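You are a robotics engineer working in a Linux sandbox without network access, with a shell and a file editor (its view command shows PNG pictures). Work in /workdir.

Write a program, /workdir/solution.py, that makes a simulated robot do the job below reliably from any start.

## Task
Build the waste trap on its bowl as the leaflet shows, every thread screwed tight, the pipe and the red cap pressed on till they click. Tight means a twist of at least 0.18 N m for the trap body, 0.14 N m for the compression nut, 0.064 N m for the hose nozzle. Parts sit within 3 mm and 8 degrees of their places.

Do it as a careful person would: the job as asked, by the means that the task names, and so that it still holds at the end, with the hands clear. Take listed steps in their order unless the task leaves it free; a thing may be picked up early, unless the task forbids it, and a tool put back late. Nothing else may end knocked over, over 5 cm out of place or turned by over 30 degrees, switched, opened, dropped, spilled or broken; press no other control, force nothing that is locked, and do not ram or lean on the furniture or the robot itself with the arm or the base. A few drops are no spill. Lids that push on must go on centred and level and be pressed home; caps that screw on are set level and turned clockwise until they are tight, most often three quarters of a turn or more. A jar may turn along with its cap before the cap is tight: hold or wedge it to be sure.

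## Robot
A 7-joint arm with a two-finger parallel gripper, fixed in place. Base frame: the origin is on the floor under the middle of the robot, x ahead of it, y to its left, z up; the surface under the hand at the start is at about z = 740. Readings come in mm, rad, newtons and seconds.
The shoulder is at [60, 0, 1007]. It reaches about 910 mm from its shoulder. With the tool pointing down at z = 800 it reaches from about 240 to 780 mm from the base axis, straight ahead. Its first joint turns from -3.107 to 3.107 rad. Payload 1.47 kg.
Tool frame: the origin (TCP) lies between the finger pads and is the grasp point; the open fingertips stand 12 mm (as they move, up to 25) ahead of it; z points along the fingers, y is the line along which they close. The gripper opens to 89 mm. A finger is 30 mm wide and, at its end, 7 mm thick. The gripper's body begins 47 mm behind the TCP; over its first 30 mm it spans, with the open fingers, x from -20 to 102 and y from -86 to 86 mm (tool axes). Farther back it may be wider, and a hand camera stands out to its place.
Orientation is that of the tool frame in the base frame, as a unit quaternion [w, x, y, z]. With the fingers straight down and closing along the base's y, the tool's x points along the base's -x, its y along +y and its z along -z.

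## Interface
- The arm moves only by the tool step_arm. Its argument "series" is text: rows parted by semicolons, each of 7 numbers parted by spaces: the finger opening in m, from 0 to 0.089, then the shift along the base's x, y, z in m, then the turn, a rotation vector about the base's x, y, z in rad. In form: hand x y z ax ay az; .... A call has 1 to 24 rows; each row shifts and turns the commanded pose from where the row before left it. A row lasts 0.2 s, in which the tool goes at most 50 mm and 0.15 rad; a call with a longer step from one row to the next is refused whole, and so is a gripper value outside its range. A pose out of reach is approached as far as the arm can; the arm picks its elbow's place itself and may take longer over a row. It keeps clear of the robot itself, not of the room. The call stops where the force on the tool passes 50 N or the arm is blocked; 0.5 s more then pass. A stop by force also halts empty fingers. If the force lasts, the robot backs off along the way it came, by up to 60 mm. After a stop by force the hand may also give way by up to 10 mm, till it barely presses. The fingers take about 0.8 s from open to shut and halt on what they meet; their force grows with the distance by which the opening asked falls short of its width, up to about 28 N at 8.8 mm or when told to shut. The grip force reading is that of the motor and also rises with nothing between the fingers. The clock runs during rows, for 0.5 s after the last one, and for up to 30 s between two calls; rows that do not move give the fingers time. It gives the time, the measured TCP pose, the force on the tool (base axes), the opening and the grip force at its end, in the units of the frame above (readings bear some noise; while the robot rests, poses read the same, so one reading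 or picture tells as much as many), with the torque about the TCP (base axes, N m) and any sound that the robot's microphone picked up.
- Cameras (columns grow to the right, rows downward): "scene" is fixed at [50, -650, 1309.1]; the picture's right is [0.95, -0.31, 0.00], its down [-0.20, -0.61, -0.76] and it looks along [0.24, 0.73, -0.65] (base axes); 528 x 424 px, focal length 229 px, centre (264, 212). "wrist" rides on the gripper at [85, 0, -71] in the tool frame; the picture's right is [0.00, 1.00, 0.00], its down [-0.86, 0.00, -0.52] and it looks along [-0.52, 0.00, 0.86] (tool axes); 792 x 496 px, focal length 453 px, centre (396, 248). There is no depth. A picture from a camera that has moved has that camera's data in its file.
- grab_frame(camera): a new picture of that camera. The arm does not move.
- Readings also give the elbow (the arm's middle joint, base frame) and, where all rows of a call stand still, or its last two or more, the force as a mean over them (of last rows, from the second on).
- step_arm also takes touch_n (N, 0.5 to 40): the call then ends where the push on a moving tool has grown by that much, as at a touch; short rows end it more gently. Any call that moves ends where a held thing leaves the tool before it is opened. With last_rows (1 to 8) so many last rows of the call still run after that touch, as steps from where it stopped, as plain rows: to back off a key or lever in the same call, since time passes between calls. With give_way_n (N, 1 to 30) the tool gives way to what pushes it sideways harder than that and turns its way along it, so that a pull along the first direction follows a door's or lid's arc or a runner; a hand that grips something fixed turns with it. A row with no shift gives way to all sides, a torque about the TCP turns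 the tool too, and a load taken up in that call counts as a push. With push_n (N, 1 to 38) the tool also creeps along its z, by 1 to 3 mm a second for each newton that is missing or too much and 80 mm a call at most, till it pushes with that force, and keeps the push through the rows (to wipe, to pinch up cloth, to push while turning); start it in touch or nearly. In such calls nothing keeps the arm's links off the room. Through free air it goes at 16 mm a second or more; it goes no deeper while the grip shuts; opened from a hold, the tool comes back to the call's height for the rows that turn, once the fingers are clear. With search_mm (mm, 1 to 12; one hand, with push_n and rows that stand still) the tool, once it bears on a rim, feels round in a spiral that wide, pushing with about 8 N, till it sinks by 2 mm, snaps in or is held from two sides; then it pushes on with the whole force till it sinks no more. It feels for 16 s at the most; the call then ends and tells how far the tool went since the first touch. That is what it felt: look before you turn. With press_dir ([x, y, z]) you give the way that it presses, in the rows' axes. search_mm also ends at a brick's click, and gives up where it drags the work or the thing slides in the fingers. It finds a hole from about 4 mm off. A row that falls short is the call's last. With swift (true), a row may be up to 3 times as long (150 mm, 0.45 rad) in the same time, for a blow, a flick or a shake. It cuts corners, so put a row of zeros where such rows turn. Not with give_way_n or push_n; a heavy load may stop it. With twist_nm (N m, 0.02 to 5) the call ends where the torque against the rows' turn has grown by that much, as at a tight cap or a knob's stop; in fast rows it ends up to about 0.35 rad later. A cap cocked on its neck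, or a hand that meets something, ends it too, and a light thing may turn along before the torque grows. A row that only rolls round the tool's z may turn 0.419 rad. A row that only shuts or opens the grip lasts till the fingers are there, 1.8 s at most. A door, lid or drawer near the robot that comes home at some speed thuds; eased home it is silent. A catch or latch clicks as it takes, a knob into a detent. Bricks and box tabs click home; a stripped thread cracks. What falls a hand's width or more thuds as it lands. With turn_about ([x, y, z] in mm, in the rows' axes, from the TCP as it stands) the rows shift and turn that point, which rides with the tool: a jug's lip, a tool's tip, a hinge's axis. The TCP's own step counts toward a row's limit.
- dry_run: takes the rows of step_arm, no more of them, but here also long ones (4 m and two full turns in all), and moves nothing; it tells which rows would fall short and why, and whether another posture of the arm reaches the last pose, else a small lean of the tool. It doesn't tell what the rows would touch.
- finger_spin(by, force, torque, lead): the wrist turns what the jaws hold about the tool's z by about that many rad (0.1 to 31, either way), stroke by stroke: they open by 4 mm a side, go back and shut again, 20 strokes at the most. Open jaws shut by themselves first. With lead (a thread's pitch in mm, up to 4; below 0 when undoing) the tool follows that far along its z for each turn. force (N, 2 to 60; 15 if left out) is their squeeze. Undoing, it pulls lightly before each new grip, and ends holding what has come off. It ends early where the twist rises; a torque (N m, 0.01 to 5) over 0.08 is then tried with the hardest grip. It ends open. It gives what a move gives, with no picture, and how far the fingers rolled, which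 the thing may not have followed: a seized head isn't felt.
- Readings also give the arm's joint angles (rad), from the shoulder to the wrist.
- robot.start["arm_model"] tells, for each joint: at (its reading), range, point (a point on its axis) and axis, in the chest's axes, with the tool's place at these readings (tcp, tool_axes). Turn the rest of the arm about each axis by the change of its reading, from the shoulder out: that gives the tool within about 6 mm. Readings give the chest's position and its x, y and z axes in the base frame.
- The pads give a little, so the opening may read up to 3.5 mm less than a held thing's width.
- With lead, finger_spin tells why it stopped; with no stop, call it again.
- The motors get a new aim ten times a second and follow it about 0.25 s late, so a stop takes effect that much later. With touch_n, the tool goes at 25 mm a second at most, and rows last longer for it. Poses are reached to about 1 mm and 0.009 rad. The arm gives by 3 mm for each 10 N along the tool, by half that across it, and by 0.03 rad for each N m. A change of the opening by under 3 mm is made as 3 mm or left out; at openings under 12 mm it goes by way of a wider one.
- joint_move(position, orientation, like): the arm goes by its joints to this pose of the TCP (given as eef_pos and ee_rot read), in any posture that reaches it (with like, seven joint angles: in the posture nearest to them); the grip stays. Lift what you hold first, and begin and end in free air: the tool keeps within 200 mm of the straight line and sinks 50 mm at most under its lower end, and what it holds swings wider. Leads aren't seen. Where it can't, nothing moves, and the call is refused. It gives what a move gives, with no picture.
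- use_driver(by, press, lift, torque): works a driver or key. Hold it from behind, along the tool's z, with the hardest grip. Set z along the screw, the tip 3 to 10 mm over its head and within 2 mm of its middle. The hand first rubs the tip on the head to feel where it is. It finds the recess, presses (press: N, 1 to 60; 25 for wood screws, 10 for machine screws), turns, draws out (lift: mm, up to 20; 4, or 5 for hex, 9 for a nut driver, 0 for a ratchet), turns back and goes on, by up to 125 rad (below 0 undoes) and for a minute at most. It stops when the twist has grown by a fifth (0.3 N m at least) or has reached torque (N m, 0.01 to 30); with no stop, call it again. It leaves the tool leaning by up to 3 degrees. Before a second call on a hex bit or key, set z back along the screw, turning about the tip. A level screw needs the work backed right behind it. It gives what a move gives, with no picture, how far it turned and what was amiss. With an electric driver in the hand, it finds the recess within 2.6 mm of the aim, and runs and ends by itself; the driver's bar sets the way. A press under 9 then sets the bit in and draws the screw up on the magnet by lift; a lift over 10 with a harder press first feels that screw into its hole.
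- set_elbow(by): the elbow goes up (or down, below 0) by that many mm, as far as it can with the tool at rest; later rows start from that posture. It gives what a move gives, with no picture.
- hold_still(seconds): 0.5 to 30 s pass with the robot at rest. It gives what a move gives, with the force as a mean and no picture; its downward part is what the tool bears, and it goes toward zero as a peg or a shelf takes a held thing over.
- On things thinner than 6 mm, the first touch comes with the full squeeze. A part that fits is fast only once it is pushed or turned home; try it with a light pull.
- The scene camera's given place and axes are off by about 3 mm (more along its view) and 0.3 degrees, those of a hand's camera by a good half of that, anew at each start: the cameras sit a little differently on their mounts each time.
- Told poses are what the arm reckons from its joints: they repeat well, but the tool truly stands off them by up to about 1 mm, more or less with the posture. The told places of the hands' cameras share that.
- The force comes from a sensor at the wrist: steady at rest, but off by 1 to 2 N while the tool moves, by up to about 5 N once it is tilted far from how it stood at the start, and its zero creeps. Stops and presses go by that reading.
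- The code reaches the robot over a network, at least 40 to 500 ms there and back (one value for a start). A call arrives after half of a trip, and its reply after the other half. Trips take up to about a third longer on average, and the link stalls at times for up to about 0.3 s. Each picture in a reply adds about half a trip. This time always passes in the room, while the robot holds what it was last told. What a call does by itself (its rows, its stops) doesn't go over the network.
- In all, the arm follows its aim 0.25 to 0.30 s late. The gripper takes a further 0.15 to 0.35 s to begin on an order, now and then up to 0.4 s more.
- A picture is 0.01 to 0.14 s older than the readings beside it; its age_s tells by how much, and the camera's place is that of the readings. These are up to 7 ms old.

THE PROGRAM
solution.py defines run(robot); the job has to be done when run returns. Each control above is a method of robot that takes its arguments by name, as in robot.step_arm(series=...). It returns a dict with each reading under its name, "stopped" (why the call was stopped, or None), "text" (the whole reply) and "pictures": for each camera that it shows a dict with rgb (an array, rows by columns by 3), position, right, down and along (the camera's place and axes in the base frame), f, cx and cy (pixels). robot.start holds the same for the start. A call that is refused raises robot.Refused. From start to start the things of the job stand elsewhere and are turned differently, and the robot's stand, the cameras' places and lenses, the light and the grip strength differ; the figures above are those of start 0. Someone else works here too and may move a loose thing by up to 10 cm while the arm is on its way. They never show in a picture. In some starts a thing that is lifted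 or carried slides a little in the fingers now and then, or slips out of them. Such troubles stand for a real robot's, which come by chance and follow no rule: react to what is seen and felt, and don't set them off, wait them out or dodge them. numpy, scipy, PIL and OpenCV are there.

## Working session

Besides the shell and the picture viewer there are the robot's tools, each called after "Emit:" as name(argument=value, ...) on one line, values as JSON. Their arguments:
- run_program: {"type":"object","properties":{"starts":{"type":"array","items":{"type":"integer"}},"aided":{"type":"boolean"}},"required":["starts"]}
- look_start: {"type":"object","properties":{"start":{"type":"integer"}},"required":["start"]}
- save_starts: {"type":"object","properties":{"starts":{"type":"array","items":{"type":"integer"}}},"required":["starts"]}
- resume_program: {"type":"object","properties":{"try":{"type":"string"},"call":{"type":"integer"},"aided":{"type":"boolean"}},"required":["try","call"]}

Start 0 reads:
t: 0.0
eef_pos: [383.3, -204.0, 1057.8]
ee_rot: [0.0, 0.0, 1.0, 0.0]
force: [0.0, 0.0, 0.0]
wrist_torque: [0.0, 0.0, 0.0]
grip_width: 88.7
finger_force: 0.0
joint angles: [-0.695, -0.33, 0.112, 2.112, 0.037, 1.358, 2.545]
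elbow: [29.0, 34.0, 1300.9]
chest position: [0.0, 0.2, 1007.0]
chest axes: [[1.0, 0.0, 0.0], [0.0, 1.0, 0.0], [0.0, 0.0, 1.0]]
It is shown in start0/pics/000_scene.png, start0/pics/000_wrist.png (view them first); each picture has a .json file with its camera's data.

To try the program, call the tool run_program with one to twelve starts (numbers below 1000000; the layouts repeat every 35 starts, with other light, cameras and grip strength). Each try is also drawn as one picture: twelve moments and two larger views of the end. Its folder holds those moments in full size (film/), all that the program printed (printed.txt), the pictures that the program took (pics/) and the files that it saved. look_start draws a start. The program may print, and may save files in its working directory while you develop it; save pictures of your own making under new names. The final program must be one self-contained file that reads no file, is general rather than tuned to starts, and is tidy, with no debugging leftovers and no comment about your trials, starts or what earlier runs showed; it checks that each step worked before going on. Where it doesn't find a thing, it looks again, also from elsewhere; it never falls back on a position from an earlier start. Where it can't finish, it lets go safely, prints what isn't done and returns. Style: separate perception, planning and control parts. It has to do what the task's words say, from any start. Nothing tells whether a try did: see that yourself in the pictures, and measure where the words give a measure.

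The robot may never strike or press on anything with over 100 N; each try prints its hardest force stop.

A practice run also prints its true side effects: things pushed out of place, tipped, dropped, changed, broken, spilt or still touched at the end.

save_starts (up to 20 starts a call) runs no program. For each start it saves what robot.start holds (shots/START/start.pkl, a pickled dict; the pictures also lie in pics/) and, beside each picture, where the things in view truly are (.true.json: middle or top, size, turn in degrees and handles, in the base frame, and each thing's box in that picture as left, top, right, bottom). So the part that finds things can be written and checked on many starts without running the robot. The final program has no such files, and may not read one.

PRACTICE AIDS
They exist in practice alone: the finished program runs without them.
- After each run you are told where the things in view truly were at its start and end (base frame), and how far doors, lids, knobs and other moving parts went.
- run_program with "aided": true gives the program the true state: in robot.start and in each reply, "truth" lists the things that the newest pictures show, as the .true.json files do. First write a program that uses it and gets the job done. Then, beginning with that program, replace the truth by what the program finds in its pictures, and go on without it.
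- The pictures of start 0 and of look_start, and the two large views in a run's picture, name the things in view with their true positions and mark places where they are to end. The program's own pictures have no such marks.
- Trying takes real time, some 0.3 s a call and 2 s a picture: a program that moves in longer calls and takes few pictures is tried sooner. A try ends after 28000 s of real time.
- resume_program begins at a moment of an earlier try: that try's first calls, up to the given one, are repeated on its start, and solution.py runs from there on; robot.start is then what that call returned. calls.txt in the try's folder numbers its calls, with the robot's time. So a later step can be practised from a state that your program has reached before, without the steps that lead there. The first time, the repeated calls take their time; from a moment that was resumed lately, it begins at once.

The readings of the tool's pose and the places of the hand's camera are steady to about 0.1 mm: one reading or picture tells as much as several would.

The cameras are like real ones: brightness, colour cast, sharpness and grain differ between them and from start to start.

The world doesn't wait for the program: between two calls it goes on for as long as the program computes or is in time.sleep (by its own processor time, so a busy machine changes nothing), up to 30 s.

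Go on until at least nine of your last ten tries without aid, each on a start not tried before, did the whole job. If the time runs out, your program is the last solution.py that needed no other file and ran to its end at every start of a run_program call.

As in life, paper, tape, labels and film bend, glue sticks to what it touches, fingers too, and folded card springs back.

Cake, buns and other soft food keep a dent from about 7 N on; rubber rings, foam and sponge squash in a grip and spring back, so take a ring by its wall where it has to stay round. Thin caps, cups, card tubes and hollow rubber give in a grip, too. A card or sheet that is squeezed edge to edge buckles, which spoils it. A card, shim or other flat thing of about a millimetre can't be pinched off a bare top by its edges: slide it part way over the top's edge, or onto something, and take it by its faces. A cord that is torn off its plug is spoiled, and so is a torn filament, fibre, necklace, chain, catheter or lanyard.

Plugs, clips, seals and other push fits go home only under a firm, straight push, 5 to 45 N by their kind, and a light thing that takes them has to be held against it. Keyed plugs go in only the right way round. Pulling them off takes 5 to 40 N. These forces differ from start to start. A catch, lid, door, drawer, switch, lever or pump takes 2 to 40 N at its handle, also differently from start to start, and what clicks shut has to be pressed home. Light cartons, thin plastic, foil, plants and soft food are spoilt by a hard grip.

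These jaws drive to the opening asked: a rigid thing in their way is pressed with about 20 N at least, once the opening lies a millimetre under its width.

```bash
cd /workdir; ls -laR . | head -50; cat start0/pics/*.json; nproc; free -g; python3 -c "import sys; print(sys.version)"; pip list 2>/dev/null
```

```text
.:
total 16
drwxr-xr-x  4 agent agent 4096 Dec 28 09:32 .
drwxr-xr-x 22 root  root  4096 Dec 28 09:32 ..
drwxr-xr-x  2 agent agent 4096 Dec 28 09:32 pics
drwxr-xr-x  3 agent agent 4096 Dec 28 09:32 start0

./pics:
total 8
drwxr-xr-x 2 agent agent 4096 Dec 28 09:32 .
drwxr-xr-x 4 agent agent 4096 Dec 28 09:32 ..

./start0:
total 12
drwxr-xr-x 3 agent agent 4096 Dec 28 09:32 .
drwxr-xr-x 4 agent agent 4096 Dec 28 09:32 ..
drwxr-xr-x 2 agent agent 4096 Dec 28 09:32 pics

./start0/pics:
total 768
drwxr-xr-x 2 agent agent   4096 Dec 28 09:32 .
drwxr-xr-x 3 agent agent   4096 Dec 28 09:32 ..
-rw-r--r-- 1 agent agent    194 Jan  1  1970 000_scene.json
-rw-r--r-- 1 agent agent 356049 Jan  1  1970 000_scene.png
-rw-r--r-- 1 agent agent    192 Jan  1  1970 000_wrist.json
-rw-r--r-- 1 agent agent 410559 Jan  1  1970 000_wrist.png
{"position": [50.0, -650.0, 1309.1], "right": [0.9498, -0.3127, 0.0], "down": [-0.202, -0.6136, -0.7633], "along": [0.2387, 0.7251, -0.646], "f": 229.0, "cx": 264.0, "cy": 212.0, "age_s": 0.041}{"position": [298.3, -202.8, 1129.1], "right": [0.0002, 1.0, 0.0], "down": [0.8562, -0.0002, 0.5167], "along": [0.5167, -0.0001, -0.8562], "f": 452.6, "cx": 396.0, "cy": 248.0, "age_s": 0.051}2
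               total        used        free      shared  buff/cache   available
Mem:               3           0           3           0           0           3
Swap:              0           0           0
3.13.15 (main, Aug  5 2026, 12:25:43) [GCC 15.3.0]
```

View /workdir/start0/pics/000_scene.png

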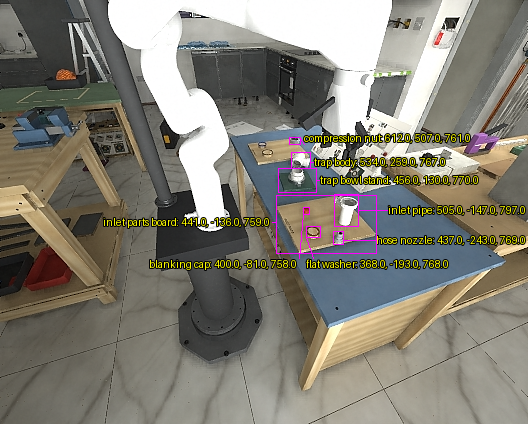

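View /workdir/start0/pics/000_wrist.png

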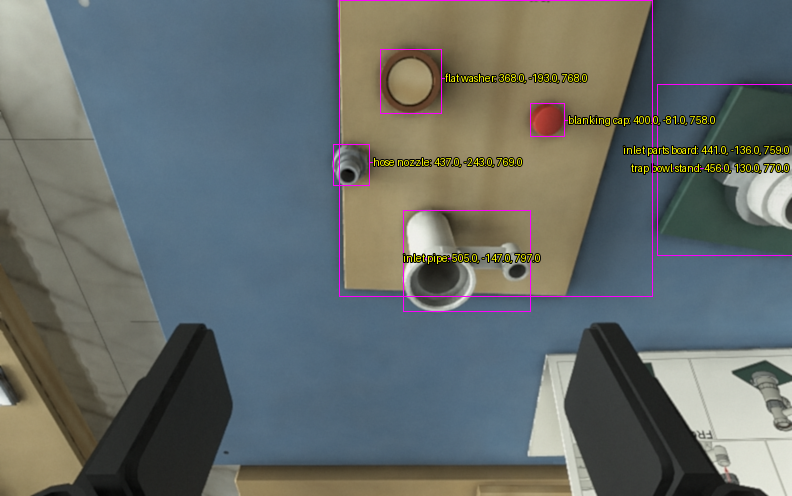

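Emit:
save_starts(starts=[0,1,2,3,4,5,6,7,8,9,10,11,12,13,14,15,16,17,18,19])

```text
shots/0: start.pkl, pics/000_scene.true.json, pics/000_wrist.true.json
shots/1: start.pkl, pics/000_scene.true.json, pics/000_wrist.true.json
shots/2: start.pkl, pics/000_scene.true.json, pics/000_wrist.true.json
shots/3: start.pkl, pics/000_scene.true.json, pics/000_wrist.true.json
shots/4: start.pkl, pics/000_scene.true.json, pics/000_wrist.true.json
shots/5: start.pkl, pics/000_scene.true.json, pics/000_wrist.true.json
shots/6: start.pkl, pics/000_scene.true.json, pics/000_wrist.true.json
shots/7: start.pkl, pics/000_scene.true.json, pics/000_wrist.true.json
shots/8: start.pkl, pics/000_scene.true.json, pics/000_wrist.true.json
shots/9: start.pkl, pics/000_scene.true.json, pics/000_wrist.true.json
shots/10: start.pkl, pics/000_scene.true.json, pics/000_wrist.true.json
shots/11: start.pkl, pics/000_scene.true.json, pics/000_wrist.true.json
shots/12: start.pkl, pics/000_scene.true.json, pics/000_wrist.true.json
shots/13: start.pkl, pics/000_scene.true.json, pics/000_wrist.true.json
shots/14: start.pkl, pics/000_scene.true.json, pics/000_wrist.true.json
shots/15: start.pkl, pics/000_scene.true.json, pics/000_wrist.true.json
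shots/16: start.pkl, pics/000_scene.true.json, pics/000_wrist.true.json
shots/17: start.pkl, pics/000_scene.true.json, pics/000_wrist.true.json
shots/18: start.pkl, pics/000_scene.true.json, pics/000_wrist.true.json
shots/19: start.pkl, pics/000_scene.true.json, pics/000_wrist.true.json
```

Emit:
look_start(start=1)

```text
t: 0.0
eef_pos: [226.3, 445.2, 1049.2]
ee_rot: [0.0, 0.0, 1.0, 0.0]
force: [0.0, 0.0, 0.0]
wrist_torque: [0.0, 0.0, 0.0]
grip_width: 88.8
finger_force: 0.1
joint angles: [1.19, -0.014, 0.023, 1.822, 0.0, 1.335, -1.929]
elbow: [76.9, 45.1, 1301.3]
chest position: [-0.1, 0.1, 1006.8]
chest axes: [[1.0, -0.0002, 0.0], [0.0002, 1.0, 0.0], [0.0, 0.0, 1.0]]
pictures: runs/002_start1/pics/000_scene.png, runs/002_start1/pics/000_wrist.png
```

View /workdir/runs/002_start1/pics/000_scene.png

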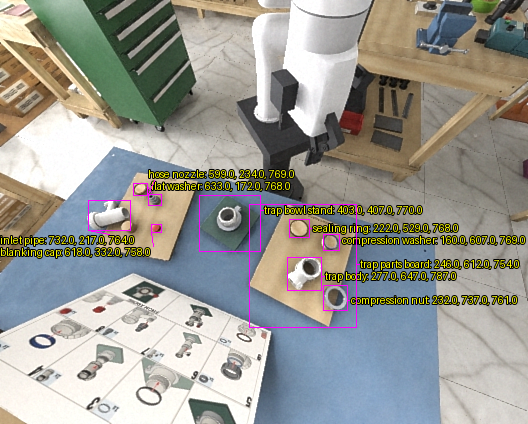

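View /workdir/runs/002_start1/pics/000_wrist.png

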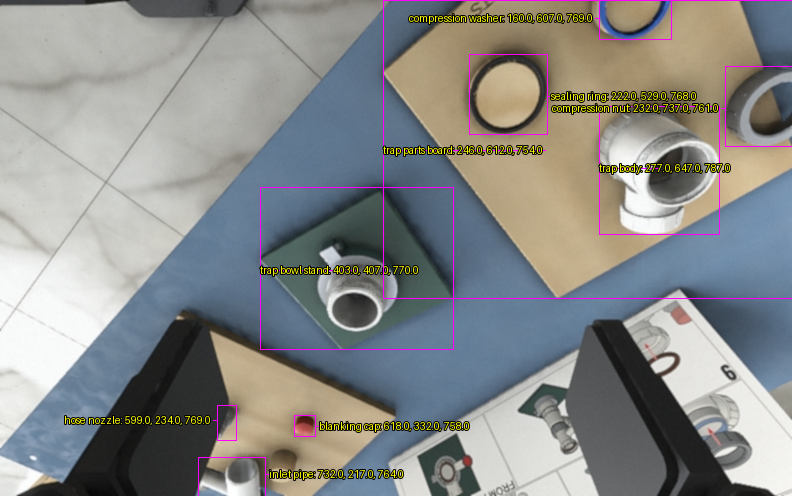

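```bash
cd /workdir; mkdir -p dev out; cat > dev/mont.py <<'E'
import sys, cv2, numpy as np
def mont(files, cols, out, scale=1.0, labels=None):
    ims=[cv2.imread(f) if isinstance(f,str) else f for f in files]
    ims=[cv2.resize(i,None,fx=scale,fy=scale,interpolation=cv2.INTER_AREA if scale<1 else cv2.INTER_CUBIC) for i in ims]
    h=max(i.shape[0] for i in ims); w=max(i.shape[1] for i in ims)
    rows=(len(ims)+cols-1)//cols
    M=np.zeros((rows*h,cols*w,3),np.uint8)
    for k,i in enumerate(ims):
        r,c=divmod(k,cols); M[r*h:r*h+i.shape[0],c*w:c*w+i.shape[1]]=i
        if labels is not None: cv2.putText(M,str(labels[k]),(c*w+3,r*h+16),0,0.55,(0,255,255),2)
    cv2.imwrite(out,M)
if __name__=='__main__':
    out,cols,scale=sys.argv[1],int(sys.argv[2]),float(sys.argv[3])
    fs=sys.argv[4:]
    mont(fs,cols,out,scale,[f.split('/')[-1][:-4] for f in fs])
E
python3 - <<'E'
import sys; sys.path.insert(0,'dev')
from mont import mont
mont([f'shots/{i}/pics/000_scene.png' for i in range(12)],4,'out/sc.png',0.9,list(range(12)))
mont([f'shots/{i}/pics/000_wrist.png' for i in range(12)],3,'out/wr.png',0.75,list(range(12)))
import json,pickle
for i in range(20):
    d=pickle.load(open(f'shots/{i}/start.pkl','rb'))
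    th={}
    for c in ('scene','wrist'):
        for t in json.load(open(f'shots/{i}/pics/000_{c}.true.json'))['things']: th[t['name']]=t
    print(i,d['eef_pos'],d['chest position'],d['pictures']['scene']['position'],d['pictures']['scene']['f'],d['pictures']['wrist']['f'])
    for n,t in sorted(th.items()): print('   ',n,t['centre'],t['yaw'],t['tilt'], t['size'] if i<2 else '')
E
```

```text
0 [383.3, -204.0, 1057.8] [0.0, 0.2, 1007.0] [  50.  -650.  1309.1] 229.0 452.6
    blanking cap [400.0, -81.0, 758.0] -11.0 0 [24.0, 24.0, 13.0]
    compression nut [612.0, 507.0, 761.0] 163.0 0 [57.0, 57.0, 18.0]
    flat washer [368.0, -193.0, 768.0] -92.0 0 [46.0, 46.0, 4.0]
    hose nozzle [437.0, -243.0, 769.0] -80.0 0 [29.0, 29.0, 34.0]
    inlet parts board [441.0, -136.0, 759.0] -92.0 0 [230.0, 280.0, 38.0]
    inlet pipe [505.0, -147.0, 797.0] -92.0 3 [104.0, 55.0, 90.0]
    trap body [534.0, 259.0, 767.0] 110.0 95 [60.0, 86.0, 70.0]
    trap bowl stand [456.0, 130.0, 770.0] -100.0 0 [140.0, 140.0, 61.0]
1 [226.3, 445.2, 1049.2] [-0.1, 0.1, 1006.8] [ 400.  650. 1305.] 186.0 452.6
    blanking cap [618.0, 332.0, 758.0] -55.0 0 [24.0, 24.0, 13.0]
    compression nut [232.0, 737.0, 761.0] -51.0 0 [57.0, 57.0, 18.0]
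    compression washer [160.0, 607.0, 769.0] -51.0 0 [46.0, 46.0, 7.0]
    flat washer [633.0, 172.0, 768.0] -35.0 0 [46.0, 46.0, 4.0]
    hose nozzle [599.0, 234.0, 769.0] 163.0 0 [29.0, 29.0, 34.0]
    inlet pipe [732.0, 217.0, 764.0] 83.0 90 [104.0, 55.0, 90.0]
    sealing ring [222.0, 529.0, 768.0] -51.0 0 [58.0, 58.0, 4.0]
    trap body [277.0, 647.0, 787.0] -78.0 0 [60.0, 86.0, 70.0]
    trap bowl stand [403.0, 407.0, 770.0] -148.0 0 [140.0, 140.0, 61.0]
    trap parts board [246.0, 612.0, 754.0] -51.0 0 [230.0, 280.0, 28.0]
2 [37.2, 434.9, 1059.9] [0.2, 0.0, 1007.0] [ 400.   500.  1469.1] 243.8 452.6
    blanking cap [634.0, 451.0, 746.0] 5.0 180 
    compression nut [203.0, 751.0, 761.0] 63.0 0 
    compression washer [103.0, 712.0, 769.0] -43.0 0 
    flat washer [580.0, 177.0, 768.0] -40.0 0 
    hose nozzle [533.0, 238.0, 769.0] 88.0 0 
    inlet pipe [639.0, 263.0, 784.0] 126.0 40 
    sealing ring [176.0, 644.0, 768.0] -43.0 0 
    trap body [286.0, 671.0, 787.0] -177.0 0 
    trap bowl stand [391.0, 522.0, 770.0] 18.0 0 
3 [212.7, 489.6, 1091.0] [0.0, 0.0, 1007.0] [ 219.8  649.4 1307.8] 202.9 452.6
    blanking cap [532.0, 188.0, 758.0] -20.0 0 
    compression nut [217.0, 775.0, 761.0] -132.0 0 
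    compression washer [110.0, 682.0, 769.0] -53.0 0 
    flat washer [607.0, 219.0, 768.0] -34.0 0 
    hose nozzle [731.0, 211.0, 752.0] 61.0 105 
    inlet pipe [585.0, 356.0, 771.0] 104.0 84 
    sealing ring [171.0, 602.0, 768.0] -53.0 0 
    trap body [310.0, 670.0, 787.0] -179.0 0 
    trap bowl stand [376.0, 473.0, 770.0] 138.0 0 
    trap parts board [196.0, 685.0, 754.0] -53.0 0 
4 [264.3, 431.8, 1059.3] [-0.0, -0.1, 1007.0] [ 400.   500.  1309.1] 220.8 452.6
    blanking cap [338.0, 243.0, 758.0] 104.0 0 
    compression nut [22.0, 746.0, 758.0] -62.0 19 
    compression washer [18.0, 624.0, 769.0] -40.0 0 
    flat washer [492.0, 164.0, 768.0] -44.0 0 
    hose nozzle [570.0, 218.0, 769.0] -82.0 0 
    inlet parts board [497.0, 256.0, 759.0] -44.0 0 
    inlet pipe [536.0, 340.0, 771.0] 164.0 84 
    sealing ring [94.0, 559.0, 768.0] -40.0 0 
    trap body [230.0, 702.0, 787.0] -116.0 0 
    trap bowl stand [270.0, 395.0, 770.0] -122.0 0 
    trap leaflet [519.0, 650.0, 873.0] -45.0 0 
    trap parts board [101.0, 645.0, 754.0] -40.0 0 
5 [271.8, 233.7, 1018.2] [0.2, 0.2, 1007.0] [ 220.  650. 1465.] 201.2 452.6
    blanking cap [517.0, 179.0, 746.0] -95.0 180 
    compression nut [371.0, 729.0, 761.0] -34.0 0 
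    compression washer [215.0, 609.0, 769.0] -55.0 0 
    flat washer [717.0, 84.0, 768.0] -34.0 0 
    hose nozzle [733.0, 161.0, 769.0] -123.0 0 
    inlet pipe [841.0, 164.0, 764.0] -31.0 84 
    sealing ring [273.0, 528.0, 768.0] -55.0 0 
    trap body [415.0, 577.0, 787.0] 49.0 0 
    trap bowl stand [501.0, 392.0, 770.0] -168.0 0 
6 [117.0, 520.0, 1067.1] [0.1, 0.1, 1007.0] [ 400.  -500.  1469.1] 214.4 452.6
    compression nut [359.0, 623.0, 759.0] 150.0 21 
    compression washer [157.0, 603.0, 769.0] -26.0 0 
    flat washer [674.0, 111.0, 768.0] -43.0 0 
    hose nozzle [743.0, 143.0, 769.0] -26.0 0 
    inlet pipe [679.0, 239.0, 771.0] -38.0 84 
    sealing ring [246.0, 558.0, 768.0] -26.0 0 
    trap body [289.0, 763.0, 787.0] -120.0 0 
    trap bowl stand [501.0, 417.0, 770.0] -9.0 0 
    trap parts board [233.0, 643.0, 754.0] -26.0 0 
7 [14.3, 367.5, 1002.4] [-0.1, -0.0, 1007.0] [ 400.   650.  1469.1] 212.1 452.6
    blanking cap [402.0, 115.0, 758.0] -62.0 0 
    compression nut [117.0, 634.0, 761.0] 135.0 0 
    compression washer [43.0, 518.0, 769.0] -44.0 0 
    flat washer [512.0, 58.0, 768.0] -56.0 0 
    hose nozzle [492.0, 128.0, 769.0] 147.0 0 
    inlet pipe [549.0, 154.0, 771.0] 126.0 84 
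    sealing ring [114.0, 448.0, 768.0] -44.0 0 
    trap body [279.0, 551.0, 787.0] -109.0 0 
    trap bowl stand [361.0, 350.0, 770.0] -149.0 0 
    trap parts board [127.0, 533.0, 754.0] -44.0 0 
8 [409.0, 343.5, 1078.5] [-0.0, -0.0, 1007.0] [  50.   650.  1469.1] 201.4 452.6
    blanking cap [553.0, 325.0, 758.0] -112.0 0 
    compression nut [121.0, 666.0, 761.0] -167.0 0 
    compression washer [87.0, 555.0, 769.0] -41.0 0 
    flat washer [520.0, 72.0, 768.0] -49.0 0 
    hose nozzle [609.0, 84.0, 769.0] -46.0 0 
    inlet parts board [533.0, 164.0, 759.0] -49.0 0 
    inlet pipe [587.0, 200.0, 797.0] -49.0 3 
    sealing ring [162.0, 489.0, 768.0] -41.0 0 
    trap body [298.0, 614.0, 787.0] 60.0 0 
    trap bowl stand [358.0, 354.0, 770.0] 7.0 0 
    trap leaflet [567.0, 585.0, 873.0] -49.0 0 
9 [415.8, 203.4, 1018.9] [0.1, 0.1, 1006.9] [ 220.  650. 1305.] 176.9 452.6
    blanking cap [597.0, 306.0, 758.0] 135.0 0 
    compression nut [100.0, 661.0, 760.0] -174.0 24 
    compression washer [73.0, 555.0, 769.0] -54.0 0 
    flat washer [552.0, 110.0, 768.0] -48.0 0 
    hose nozzle [584.0, 36.0, 757.0] -86.0 0 
    inlet parts board [564.0, 202.0, 759.0] -48.0 0 
    inlet pipe [663.0, 138.0, 764.0] -42.0 84 
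    sealing ring [132.0, 474.0, 768.0] -54.0 0 
    trap body [180.0, 573.0, 787.0] -133.0 0 
    trap bowl stand [280.0, 333.0, 770.0] 144.0 0 
10 [455.8, -81.8, 1075.9] [0.0, 0.0, 1007.1] [ 400.   500.  1305.1] 185.9 452.6
    blanking cap [584.0, -112.0, 758.0] 71.0 0 
    compression nut [618.0, 475.0, 758.0] 103.0 20 
    compression washer [410.0, 459.0, 769.0] -99.0 0 
    flat washer [405.0, -283.0, 768.0] -89.0 0 
    hose nozzle [555.0, -216.0, 769.0] 179.0 0 
    inlet parts board [473.0, -221.0, 759.0] -89.0 0 
    inlet pipe [494.0, -306.0, 771.0] -72.0 85 
    sealing ring [394.0, 360.0, 768.0] -99.0 0 
    trap body [607.0, 369.0, 787.0] -177.0 0 
    trap bowl stand [482.0, 99.0, 770.0] -67.0 0 
    trap leaflet [767.0, 4.0, 873.0] -87.0 0 
11 [48.0, 478.6, 1037.5] [0.0, -0.0, 1007.2] [ 400.   500.  1469.1] 262.5 452.6
    blanking cap [543.0, 243.0, 758.0] 21.0 0 
    compression nut [192.0, 650.0, 761.0] 109.0 0 
    compression washer [118.0, 607.0, 769.0] -56.0 0 
    flat washer [634.0, 113.0, 768.0] -37.0 0 
    hose nozzle [618.0, 197.0, 769.0] 46.0 0 
    inlet pipe [673.0, 252.0, 797.0] -36.0 3 
    sealing ring [174.0, 524.0, 768.0] -56.0 0 
    trap body [17.0, 704.0, 767.0] 32.0 95 
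    trap bowl stand [385.0, 378.0, 770.0] 94.0 0 
    trap parts board [204.0, 605.0, 754.0] -56.0 0 
12 [88.1, 420.8, 1025.7] [-0.1, -0.0, 1006.9] [ 220.   500.  1309.1] 176.9 452.6
    blanking cap [497.0, 309.0, 758.0] -144.0 0 
    compression nut [114.0, 630.0, 761.0] 102.0 0 
    compression washer [-14.0, 664.0, 769.0] -59.0 0 
    flat washer [544.0, 102.0, 768.0] -41.0 0 
    hose nozzle [527.0, 184.0, 769.0] 75.0 0 
    inlet pipe [594.0, 237.0, 797.0] -41.0 3 
    sealing ring [36.0, 578.0, 768.0] -59.0 0 
    trap body [218.0, 630.0, 787.0] 39.0 0 
    trap bowl stand [254.0, 420.0, 770.0] 170.0 0 
    trap parts board [71.0, 657.0, 754.0] -59.0 0 
13 [173.0, 446.4, 1079.8] [0.2, 0.0, 1006.9] [ 400.  -500.  1309.1] 240.3 452.6
    blanking cap [388.0, 174.0, 758.0] 57.0 0 
    compression nut [109.0, 766.0, 761.0] -17.0 0 
    flat washer [489.0, 154.0, 768.0] -50.0 0 
    hose nozzle [479.0, 251.0, 769.0] 53.0 0 
    inlet pipe [670.0, 253.0, 765.0] -83.0 96 
    trap body [180.0, 606.0, 787.0] -175.0 0 
    trap bowl stand [339.0, 419.0, 770.0] 37.0 0 
    trap parts board [98.0, 650.0, 754.0] -62.0 0 
14 [200.5, 317.3, 1001.2] [0.1, -0.0, 1006.9] [ 400.   650.  1309.1] 270.4 452.6
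    blanking cap [489.0, 242.0, 758.0] -71.0 0 
    compression nut [98.0, 666.0, 761.0] 159.0 0 
    compression washer [29.0, 522.0, 769.0] -47.0 0 
    flat washer [484.0, 37.0, 768.0] -50.0 0 
    hose nozzle [484.0, 140.0, 769.0] -63.0 0 
    inlet parts board [499.0, 128.0, 759.0] -50.0 0 
    inlet pipe [554.0, 163.0, 797.0] -50.0 3 
    sealing ring [97.0, 448.0, 768.0] -47.0 0 
    trap body [260.0, 550.0, 787.0] -63.0 0 
    trap bowl stand [301.0, 327.0, 770.0] -49.0 0 
    trap leaflet [470.0, 602.0, 873.0] -48.0 0 
    trap parts board [115.0, 533.0, 754.0] -47.0 0 
15 [145.1, 499.0, 1027.4] [0.0, 0.1, 1006.9] [ 220.   650.  1469.1] 245.2 452.6
    blanking cap [535.0, 203.0, 758.0] 70.0 0 
    compression nut [53.0, 639.0, 758.0] -161.0 19 
    compression washer [132.0, 627.0, 769.0] -24.0 0 
    flat washer [620.0, 163.0, 768.0] -45.0 0 
    hose nozzle [703.0, 169.0, 769.0] 74.0 0 
    inlet pipe [588.0, 242.0, 774.0] -87.0 77 
    sealing ring [223.0, 586.0, 768.0] -24.0 0 
    trap body [308.0, 703.0, 787.0] 14.0 0 
    trap bowl stand [391.0, 447.0, 770.0] 61.0 0 
    trap parts board [206.0, 670.0, 754.0] -24.0 0 
16 [390.9, 314.0, 1060.4] [-0.2, 0.1, 1007.0] [ 400.  -650.  1469.1] 226.2 452.6
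    blanking cap [478.0, 300.0, 758.0] 80.0 0 
    compression nut [137.0, 811.0, 758.0] 4.0 19 
    flat washer [575.0, 174.0, 768.0] -41.0 0 
    hose nozzle [682.0, 214.0, 769.0] 41.0 0 
    inlet parts board [577.0, 267.0, 759.0] -41.0 0 
    inlet pipe [625.0, 310.0, 797.0] -41.0 3 
    trap body [347.0, 674.0, 784.0] 18.0 15 
    trap bowl stand [315.0, 396.0, 770.0] 156.0 0 
17 [445.1, -127.9, 995.5] [-0.1, 0.0, 1007.1] [ 400.   650.  1309.1] 202.1 452.6
    blanking cap [375.0, -266.0, 758.0] 169.0 0 
    compression nut [339.0, 428.0, 760.0] -76.0 25 
    compression washer [412.0, 440.0, 769.0] -77.0 0 
    flat washer [435.0, -255.0, 768.0] -88.0 0 
    hose nozzle [535.0, -302.0, 769.0] -67.0 0 
    inlet parts board [504.0, -193.0, 759.0] -88.0 0 
    inlet pipe [568.0, -199.0, 797.0] -88.0 3 
    sealing ring [433.0, 343.0, 768.0] -77.0 0 
    trap body [561.0, 390.0, 787.0] 95.0 0 
    trap bowl stand [505.0, 113.0, 770.0] -96.0 0 
18 [318.8, 292.4, 1041.0] [0.1, 0.0, 1007.1] [ 220.  650. 1465.] 241.3 452.6
    blanking cap [543.0, 156.0, 758.0] 154.0 0 
    compression nut [82.0, 416.0, 759.0] 58.0 23 
    compression washer [53.0, 532.0, 769.0] -37.0 0 
    flat washer [581.0, 46.0, 768.0] -29.0 0 
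    hose nozzle [665.0, -31.0, 753.0] -109.0 104 
    inlet parts board [563.0, 137.0, 759.0] -29.0 0 
    inlet pipe [714.0, 141.0, 764.0] -43.0 84 
    sealing ring [134.0, 472.0, 768.0] -37.0 0 
    trap body [237.0, 575.0, 787.0] 37.0 0 
    trap bowl stand [358.0, 313.0, 770.0] 43.0 0 
    trap leaflet [562.0, 534.0, 873.0] -45.0 0 
    trap parts board [135.0, 558.0, 754.0] -37.0 0 
19 [434.5, -15.6, 1026.7] [-0.1, 0.2, 1007.0] [  50.   650.  1469.1] 257.5 452.6
    blanking cap [570.0, -102.0, 759.0] 144.0 0 
    compression nut [447.0, 451.0, 758.0] -122.0 21 
    compression washer [526.0, 452.0, 769.0] -82.0 0 
    flat washer [536.0, -217.0, 768.0] -71.0 0 
    hose nozzle [584.0, -310.0, 753.0] 10.0 104 
    inlet parts board [582.0, -137.0, 759.0] -71.0 0 
    inlet pipe [622.0, -135.0, 774.0] -141.0 77 
    sealing ring [540.0, 353.0, 768.0] -82.0 0 
    trap body [687.0, 522.0, 787.0] -55.0 0 
    trap bowl stand [496.0, 142.0, 770.0] 64.0 0 
```

Emit:
save_starts(starts=[20,21,22,23,24,25,26,27,28,29,30,31,32,33,34])

```text
shots/20: start.pkl, pics/000_scene.true.json, pics/000_wrist.true.json
shots/21: start.pkl, pics/000_scene.true.json, pics/000_wrist.true.json
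shots/22: start.pkl, pics/000_scene.true.json, pics/000_wrist.true.json
shots/23: start.pkl, pics/000_scene.true.json, pics/000_wrist.true.json
shots/24: start.pkl, pics/000_scene.true.json, pics/000_wrist.true.json
shots/25: start.pkl, pics/000_scene.true.json, pics/000_wrist.true.json
shots/26: start.pkl, pics/000_scene.true.json, pics/000_wrist.true.json
shots/27: start.pkl, pics/000_scene.true.json, pics/000_wrist.true.json
shots/28: start.pkl, pics/000_scene.true.json, pics/000_wrist.true.json
shots/29: start.pkl, pics/000_scene.true.json, pics/000_wrist.true.json
shots/30: start.pkl, pics/000_scene.true.json, pics/000_wrist.true.json
shots/31: start.pkl, pics/000_scene.true.json, pics/000_wrist.true.json
shots/32: start.pkl, pics/000_scene.true.json, pics/000_wrist.true.json
shots/33: start.pkl, pics/000_scene.true.json, pics/000_wrist.true.json
shots/34: start.pkl, pics/000_scene.true.json, pics/000_wrist.true.json
```

View /workdir/out/sc.png

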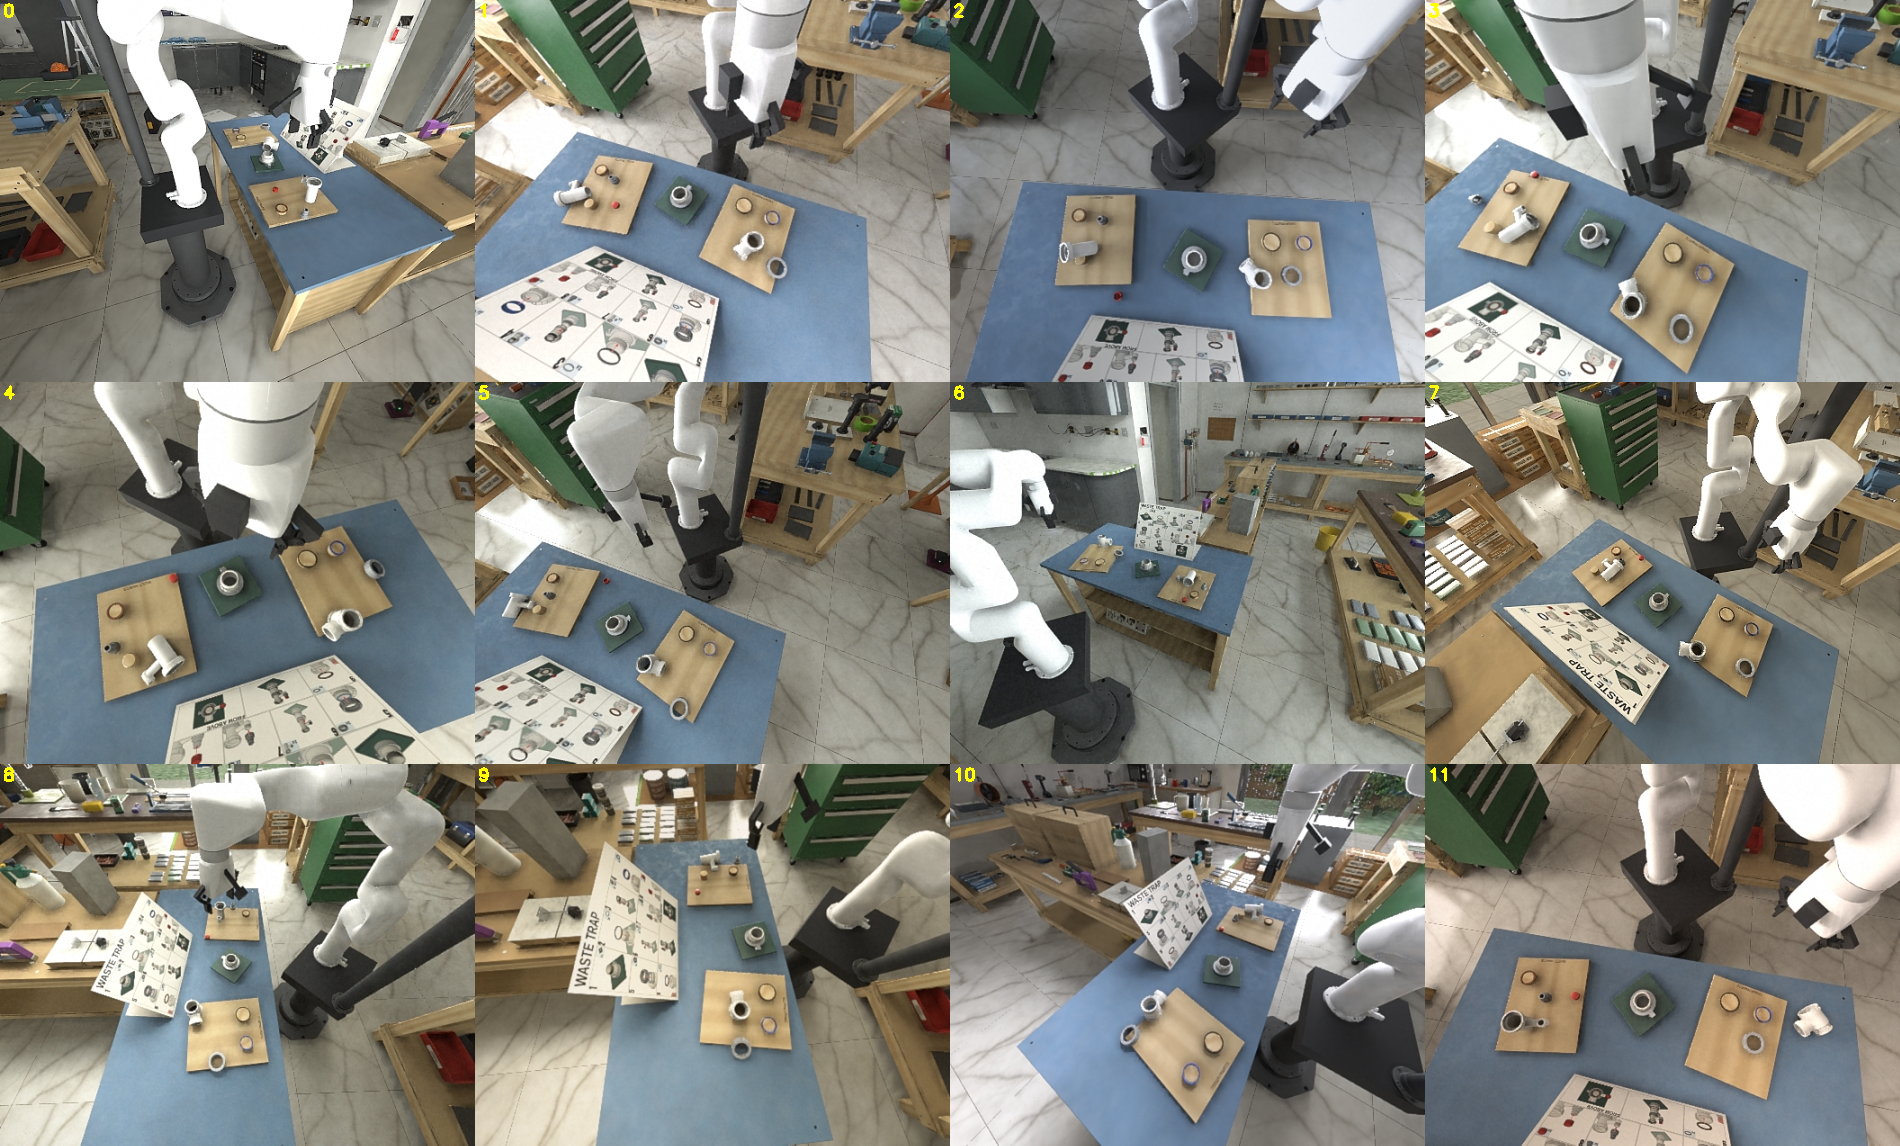

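View /workdir/out/wr.png

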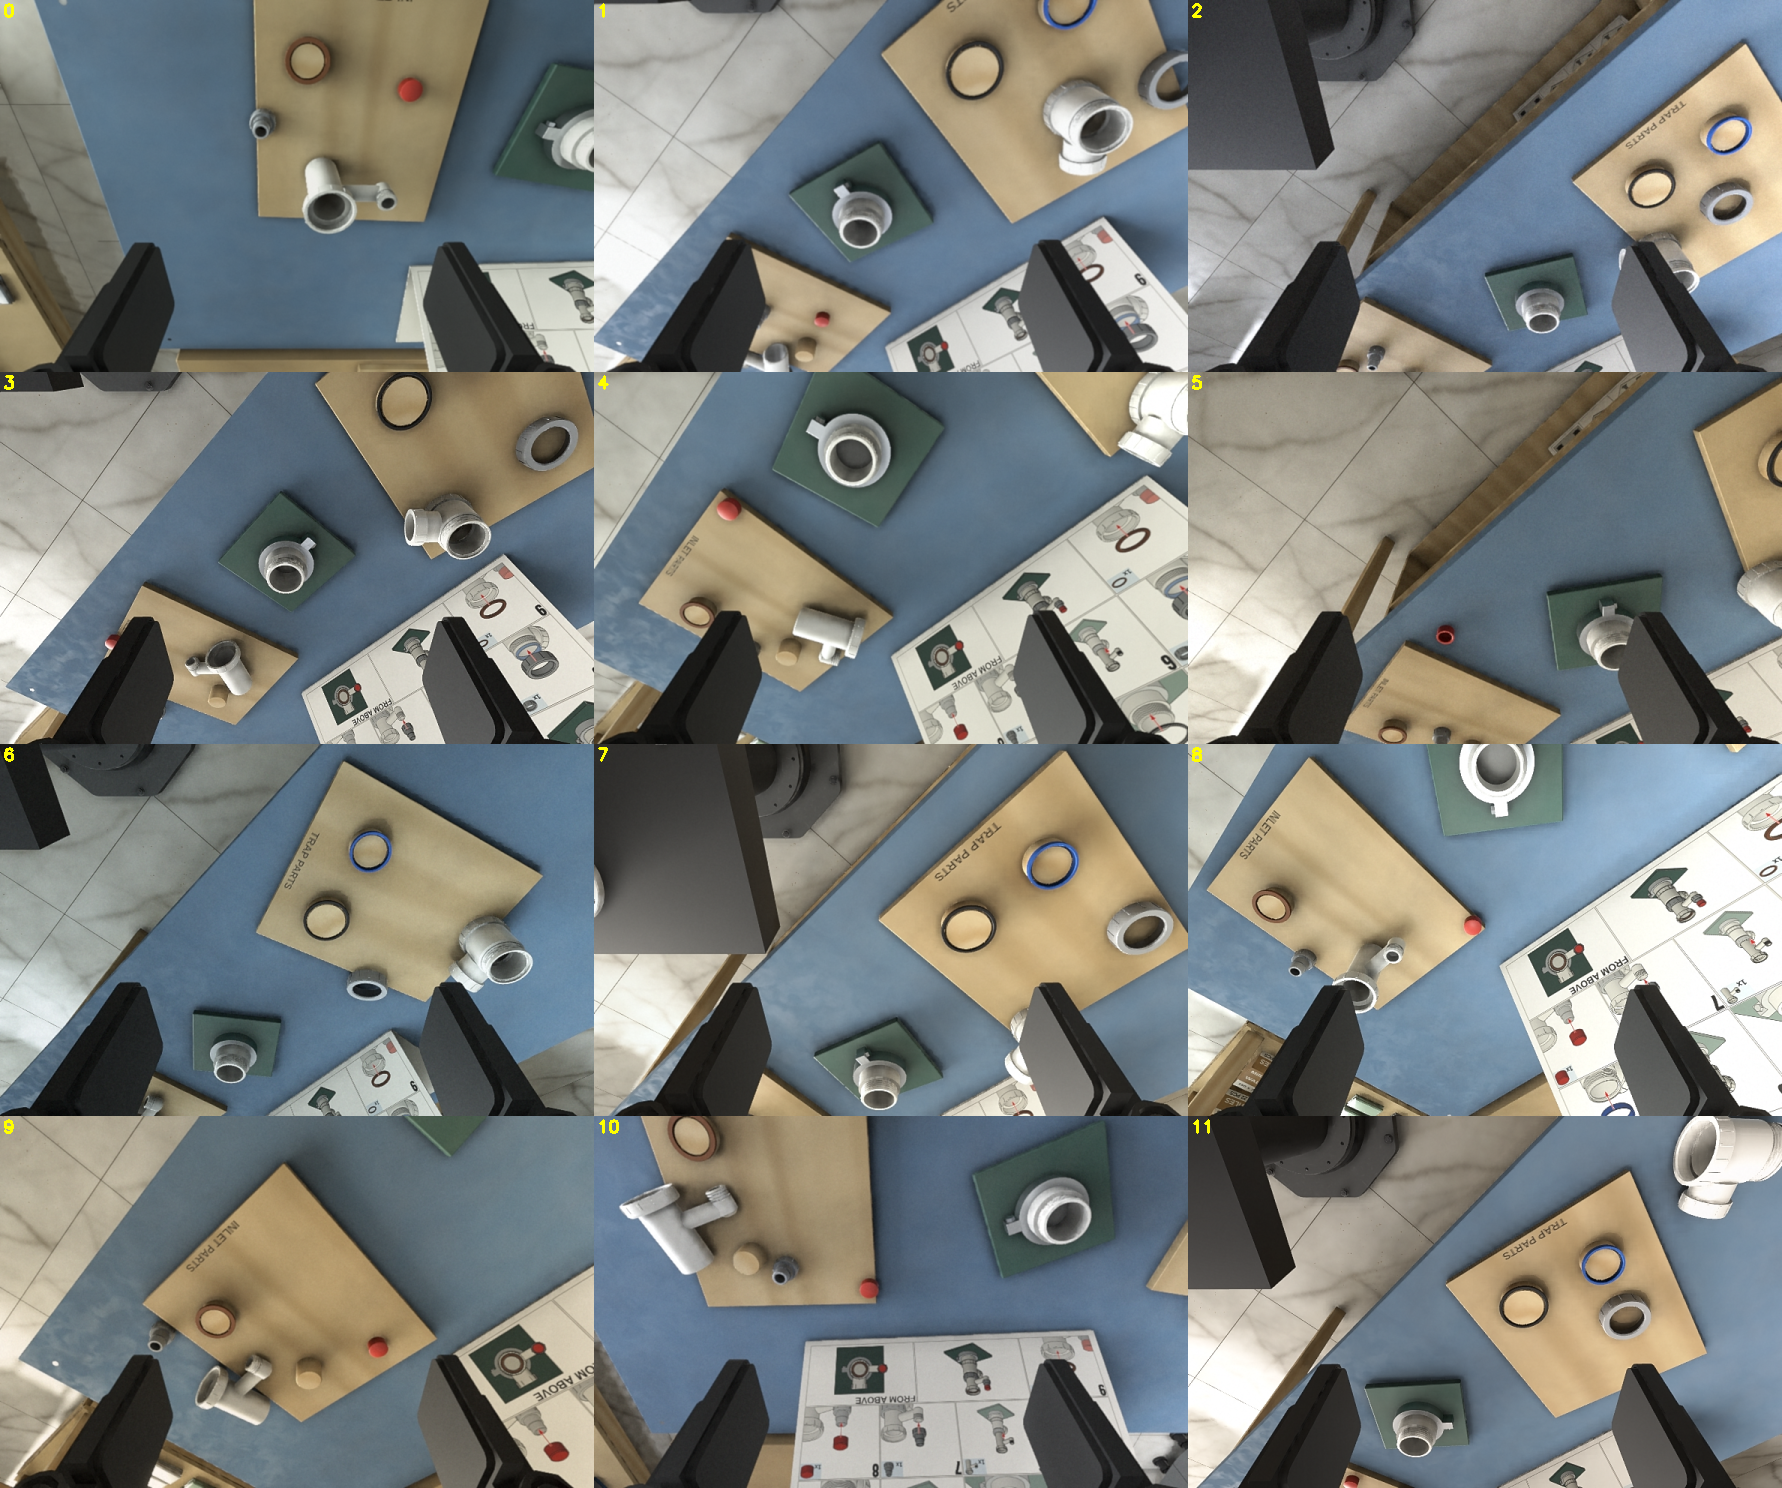

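```bash
cd /workdir; cat > dev/truth.py <<'E'
import json,pickle
def truth(i):
    th={}
    for c in ('scene','wrist'):
        for t in json.load(open(f'/workdir/shots/{i}/pics/000_{c}.true.json'))['things']: th[t['name']]=t
    return th
E
python3 - <<'E'
import sys; sys.path.insert(0,'dev')
from truth import truth
import numpy as np
print(truth(8)['trap leaflet'])
names=['trap body','compression nut','inlet pipe','hose nozzle','blanking cap','trap bowl stand']
for i in range(35):
    th=truth(i)
    s=f'{i:2d} '
    for n in names:
        if n in th:
            t=th[n]; c=t['centre']; s+=f"{n.split()[1][:4]} r{np.hypot(c[0],c[1]):4.0f} z{c[2]:.0f} t{t['tilt']:3d} | "
        else: s+=f"{n.split()[1][:4]} {'-':15s} | "
    print(s)
E
cat > solution.py <<'E'
import numpy as np
from scipy.spatial.transform import Rotation as Rot

def quat(R):
    q=Rot.from_matrix(R).as_quat(); return [float(q[3]),float(q[0]),float(q[1]),float(q[2])]
def look_pose(cam,target,right):
    al=np.array(target,float)-cam; al/=np.linalg.norm(al)
    r=np.array(right,float); r-=al*(r@al); r/=np.linalg.norm(r); d=np.cross(al,r)
    C=np.column_stack([r,d,al]); T=np.array([[0,1,0],[-0.8562,0,-0.5167],[-0.5167,0,0.8562]]).T
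    R=C@T.T
    return cam-R@np.array([85,0,-71.]),R
def run(robot):
    c=np.array([567,585,873.]); a=np.radians(-49+90)
    f=np.array([np.cos(a),np.sin(a),0]); l=np.array([-f[1],f[0],0]); up=np.array([0,0,1.])
    n=-f*np.cos(0.7)+up*np.sin(0.7); v=f*np.sin(0.7)+up*np.cos(0.7)
    for du,dv,dist in [(0,0,420),(110,50,230),(-110,50,230),(110,-70,230),(-110,-70,230)]:
        t=c+l*du+v*dv
        p,R=look_pose(t+n*dist,t,-l)
        try:
            r=robot.joint_move(position=[float(x) for x in p],orientation=quat(R))
            print(r['text'])
            r=robot.grab_frame(camera='wrist'); print(r['text'])
        except robot.Refused as e: print('refused',e)
E
```

```text
{'name': 'trap leaflet', 'centre': [567.0, 585.0, 873.0], 'size': [420.0, 193.0, 265.0], 'yaw': -49.0, 'tilt': 0, 'foot_top_z': [740.0, 1005.0], 'box': [415, 40, 792, 496]}
 0 body r 593 z767 t 95 | nut r 795 z761 t  0 | pipe r 526 z797 t  3 | nozz r 500 z769 t  0 | cap r 408 z758 t  0 | bowl r 474 z770 t  0 | 
 1 body r 704 z787 t  0 | nut r 773 z761 t  0 | pipe r 763 z764 t 90 | nozz r 643 z769 t  0 | cap r 702 z758 t  0 | bowl r 573 z770 t  0 | 
 2 body r 729 z787 t  0 | nut r 778 z761 t  0 | pipe r 691 z784 t 40 | nozz r 584 z769 t  0 | cap r 778 z746 t180 | bowl r 652 z770 t  0 | 
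 3 body r 738 z787 t  0 | nut r 805 z761 t  0 | pipe r 685 z771 t 84 | nozz r 761 z752 t105 | cap r 564 z758 t  0 | bowl r 604 z770 t  0 | 
 4 body r 739 z787 t  0 | nut r 746 z758 t 19 | pipe r 635 z771 t 84 | nozz r 610 z769 t  0 | cap r 416 z758 t  0 | bowl r 478 z770 t  0 | 
 5 body r 711 z787 t  0 | nut r 818 z761 t  0 | pipe r 857 z764 t 84 | nozz r 750 z769 t  0 | cap r 547 z746 t180 | bowl r 636 z770 t  0 | 
 6 body r 816 z787 t  0 | nut r 719 z759 t 21 | pipe r 720 z771 t 84 | nozz r 757 z769 t  0 | cap -               | bowl r 652 z770 t  0 | 
 7 body r 618 z787 t  0 | nut r 645 z761 t  0 | pipe r 570 z771 t 84 | nozz r 508 z769 t  0 | cap r 418 z758 t  0 | bowl r 503 z770 t  0 | 
 8 body r 682 z787 t  0 | nut r 677 z761 t  0 | pipe r 620 z797 t  3 | nozz r 615 z769 t  0 | cap r 641 z758 t  0 | bowl r 503 z770 t  0 | 
 9 body r 601 z787 t  0 | nut r 669 z760 t 24 | pipe r 677 z764 t 84 | nozz r 585 z757 t  0 | cap r 671 z758 t  0 | bowl r 435 z770 t  0 | 
10 body r 710 z787 t  0 | nut r 779 z758 t 20 | pipe r 581 z771 t 85 | nozz r 596 z769 t  0 | cap r 595 z758 t  0 | bowl r 492 z770 t  0 | 
11 body r 704 z767 t 95 | nut r 678 z761 t  0 | pipe r 719 z797 t  3 | nozz r 649 z769 t  0 | cap r 595 z758 t  0 | bowl r 540 z770 t  0 | 
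12 body r 667 z787 t  0 | nut r 640 z761 t  0 | pipe r 640 z797 t  3 | nozz r 558 z769 t  0 | cap r 585 z758 t  0 | bowl r 491 z770 t  0 | 
13 body r 632 z787 t  0 | nut r 774 z761 t  0 | pipe r 716 z765 t 96 | nozz r 541 z769 t  0 | cap r 425 z758 t  0 | bowl r 539 z770 t  0 | 
14 body r 608 z787 t  0 | nut r 673 z761 t  0 | pipe r 577 z797 t  3 | nozz r 504 z769 t  0 | cap r 546 z758 t  0 | bowl r 444 z770 t  0 | 
15 body r 768 z787 t  0 | nut r 641 z758 t 19 | pipe r 636 z774 t 77 | nozz r 723 z769 t  0 | cap r 572 z758 t  0 | bowl r 594 z770 t  0 | 
16 body r 758 z784 t 15 | nut r 822 z758 t 19 | pipe r 698 z797 t  3 | nozz r 715 z769 t  0 | cap r 564 z758 t  0 | bowl r 506 z770 t  0 | 
17 body r 683 z787 t  0 | nut r 546 z760 t 25 | pipe r 602 z797 t  3 | nozz r 614 z769 t  0 | cap r 460 z758 t  0 | bowl r 517 z770 t  0 | 
18 body r 622 z787 t  0 | nut r 424 z759 t 23 | pipe r 728 z764 t 84 | nozz r 666 z753 t104 | cap r 565 z758 t  0 | bowl r 476 z770 t  0 | 
19 body r 863 z787 t  0 | nut r 635 z758 t 21 | pipe r 636 z774 t 77 | nozz r 661 z753 t104 | cap r 579 z759 t  0 | bowl r 516 z770 t  0 | 
20 body r 566 z787 t  0 | nut r 721 z761 t  0 | pipe r 660 z784 t 40 | nozz r 684 z752 t105 | cap r 554 z758 t  0 | bowl r 511 z770 t  0 | 
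21 body r 597 z787 t  0 | nut r 649 z761 t  0 | pipe r 606 z771 t 84 | nozz r 526 z769 t  0 | cap r 464 z746 t180 | bowl r 447 z770 t  0 | 
22 body r 625 z787 t  0 | nut r 714 z761 t  0 | pipe r 588 z771 t 84 | nozz r 587 z769 t  0 | cap r 505 z746 t180 | bowl r 478 z770 t  0 | 
23 body r 754 z787 t  0 | nut r 842 z761 t  0 | pipe r 706 z784 t 39 | nozz r 603 z769 t  0 | cap r 760 z746 t180 | bowl r 584 z770 t  0 | 
24 body r 706 z787 t  0 | nut r 622 z758 t 20 | pipe r 694 z771 t 85 | nozz r 672 z769 t  0 | cap r 655 z758 t  0 | bowl r 512 z770 t  0 | 
25 body r 686 z787 t  0 | nut r 761 z761 t  0 | pipe r 686 z767 t 84 | nozz r 721 z769 t  0 | cap r 583 z758 t  0 | bowl r 566 z770 t  0 | 
26 body r 697 z787 t  0 | nut r 822 z759 t 21 | pipe r 508 z771 t 84 | nozz r 680 z757 t  0 | cap r 442 z746 t  0 | bowl r 551 z770 t  0 | 
27 body r 680 z785 t 22 | nut r 546 z760 t 25 | pipe r 753 z764 t 91 | nozz r 670 z769 t  0 | cap r 543 z746 t180 | bowl r 568 z770 t  0 | 
28 body r 890 z767 t 95 | nut r 544 z758 t 19 | pipe r 794 z763 t 94 | nozz r 709 z769 t  0 | cap r 730 z746 t180 | bowl r 637 z770 t  0 | 
29 body r 557 z767 t 95 | nut r 730 z758 t 20 | pipe r 641 z779 t 65 | nozz r 632 z757 t  0 | cap r 518 z758 t  0 | bowl r 471 z770 t  0 | 
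30 body r 690 z787 t  0 | nut r 823 z758 t 20 | pipe r 657 z771 t 84 | nozz r 657 z757 t  0 | cap r 507 z758 t  0 | bowl r 587 z770 t  0 | 
31 body r 606 z787 t  0 | nut r 701 z758 t 20 | pipe r 638 z779 t 65 | nozz r 645 z769 t  0 | cap r 413 z746 t180 | bowl r 520 z770 t  0 | 
32 body r 712 z767 t 95 | nut r 663 z761 t  0 | pipe r 724 z768 t 90 | nozz r 535 z769 t  0 | cap r 635 z758 t  0 | bowl r 548 z770 t  0 | 
33 body r 764 z787 t  0 | nut r 801 z758 t 20 | pipe r 737 z771 t 84 | nozz r 658 z769 t  0 | cap r 655 z758 t  0 | bowl r 548 z770 t  0 | 
34 body r 588 z787 t  0 | nut r 621 z761 t  0 | pipe r 675 z768 t 94 | nozz r 531 z769 t  0 | cap r 483 z758 t  0 | bowl r 477 z770 t  0 | 
```

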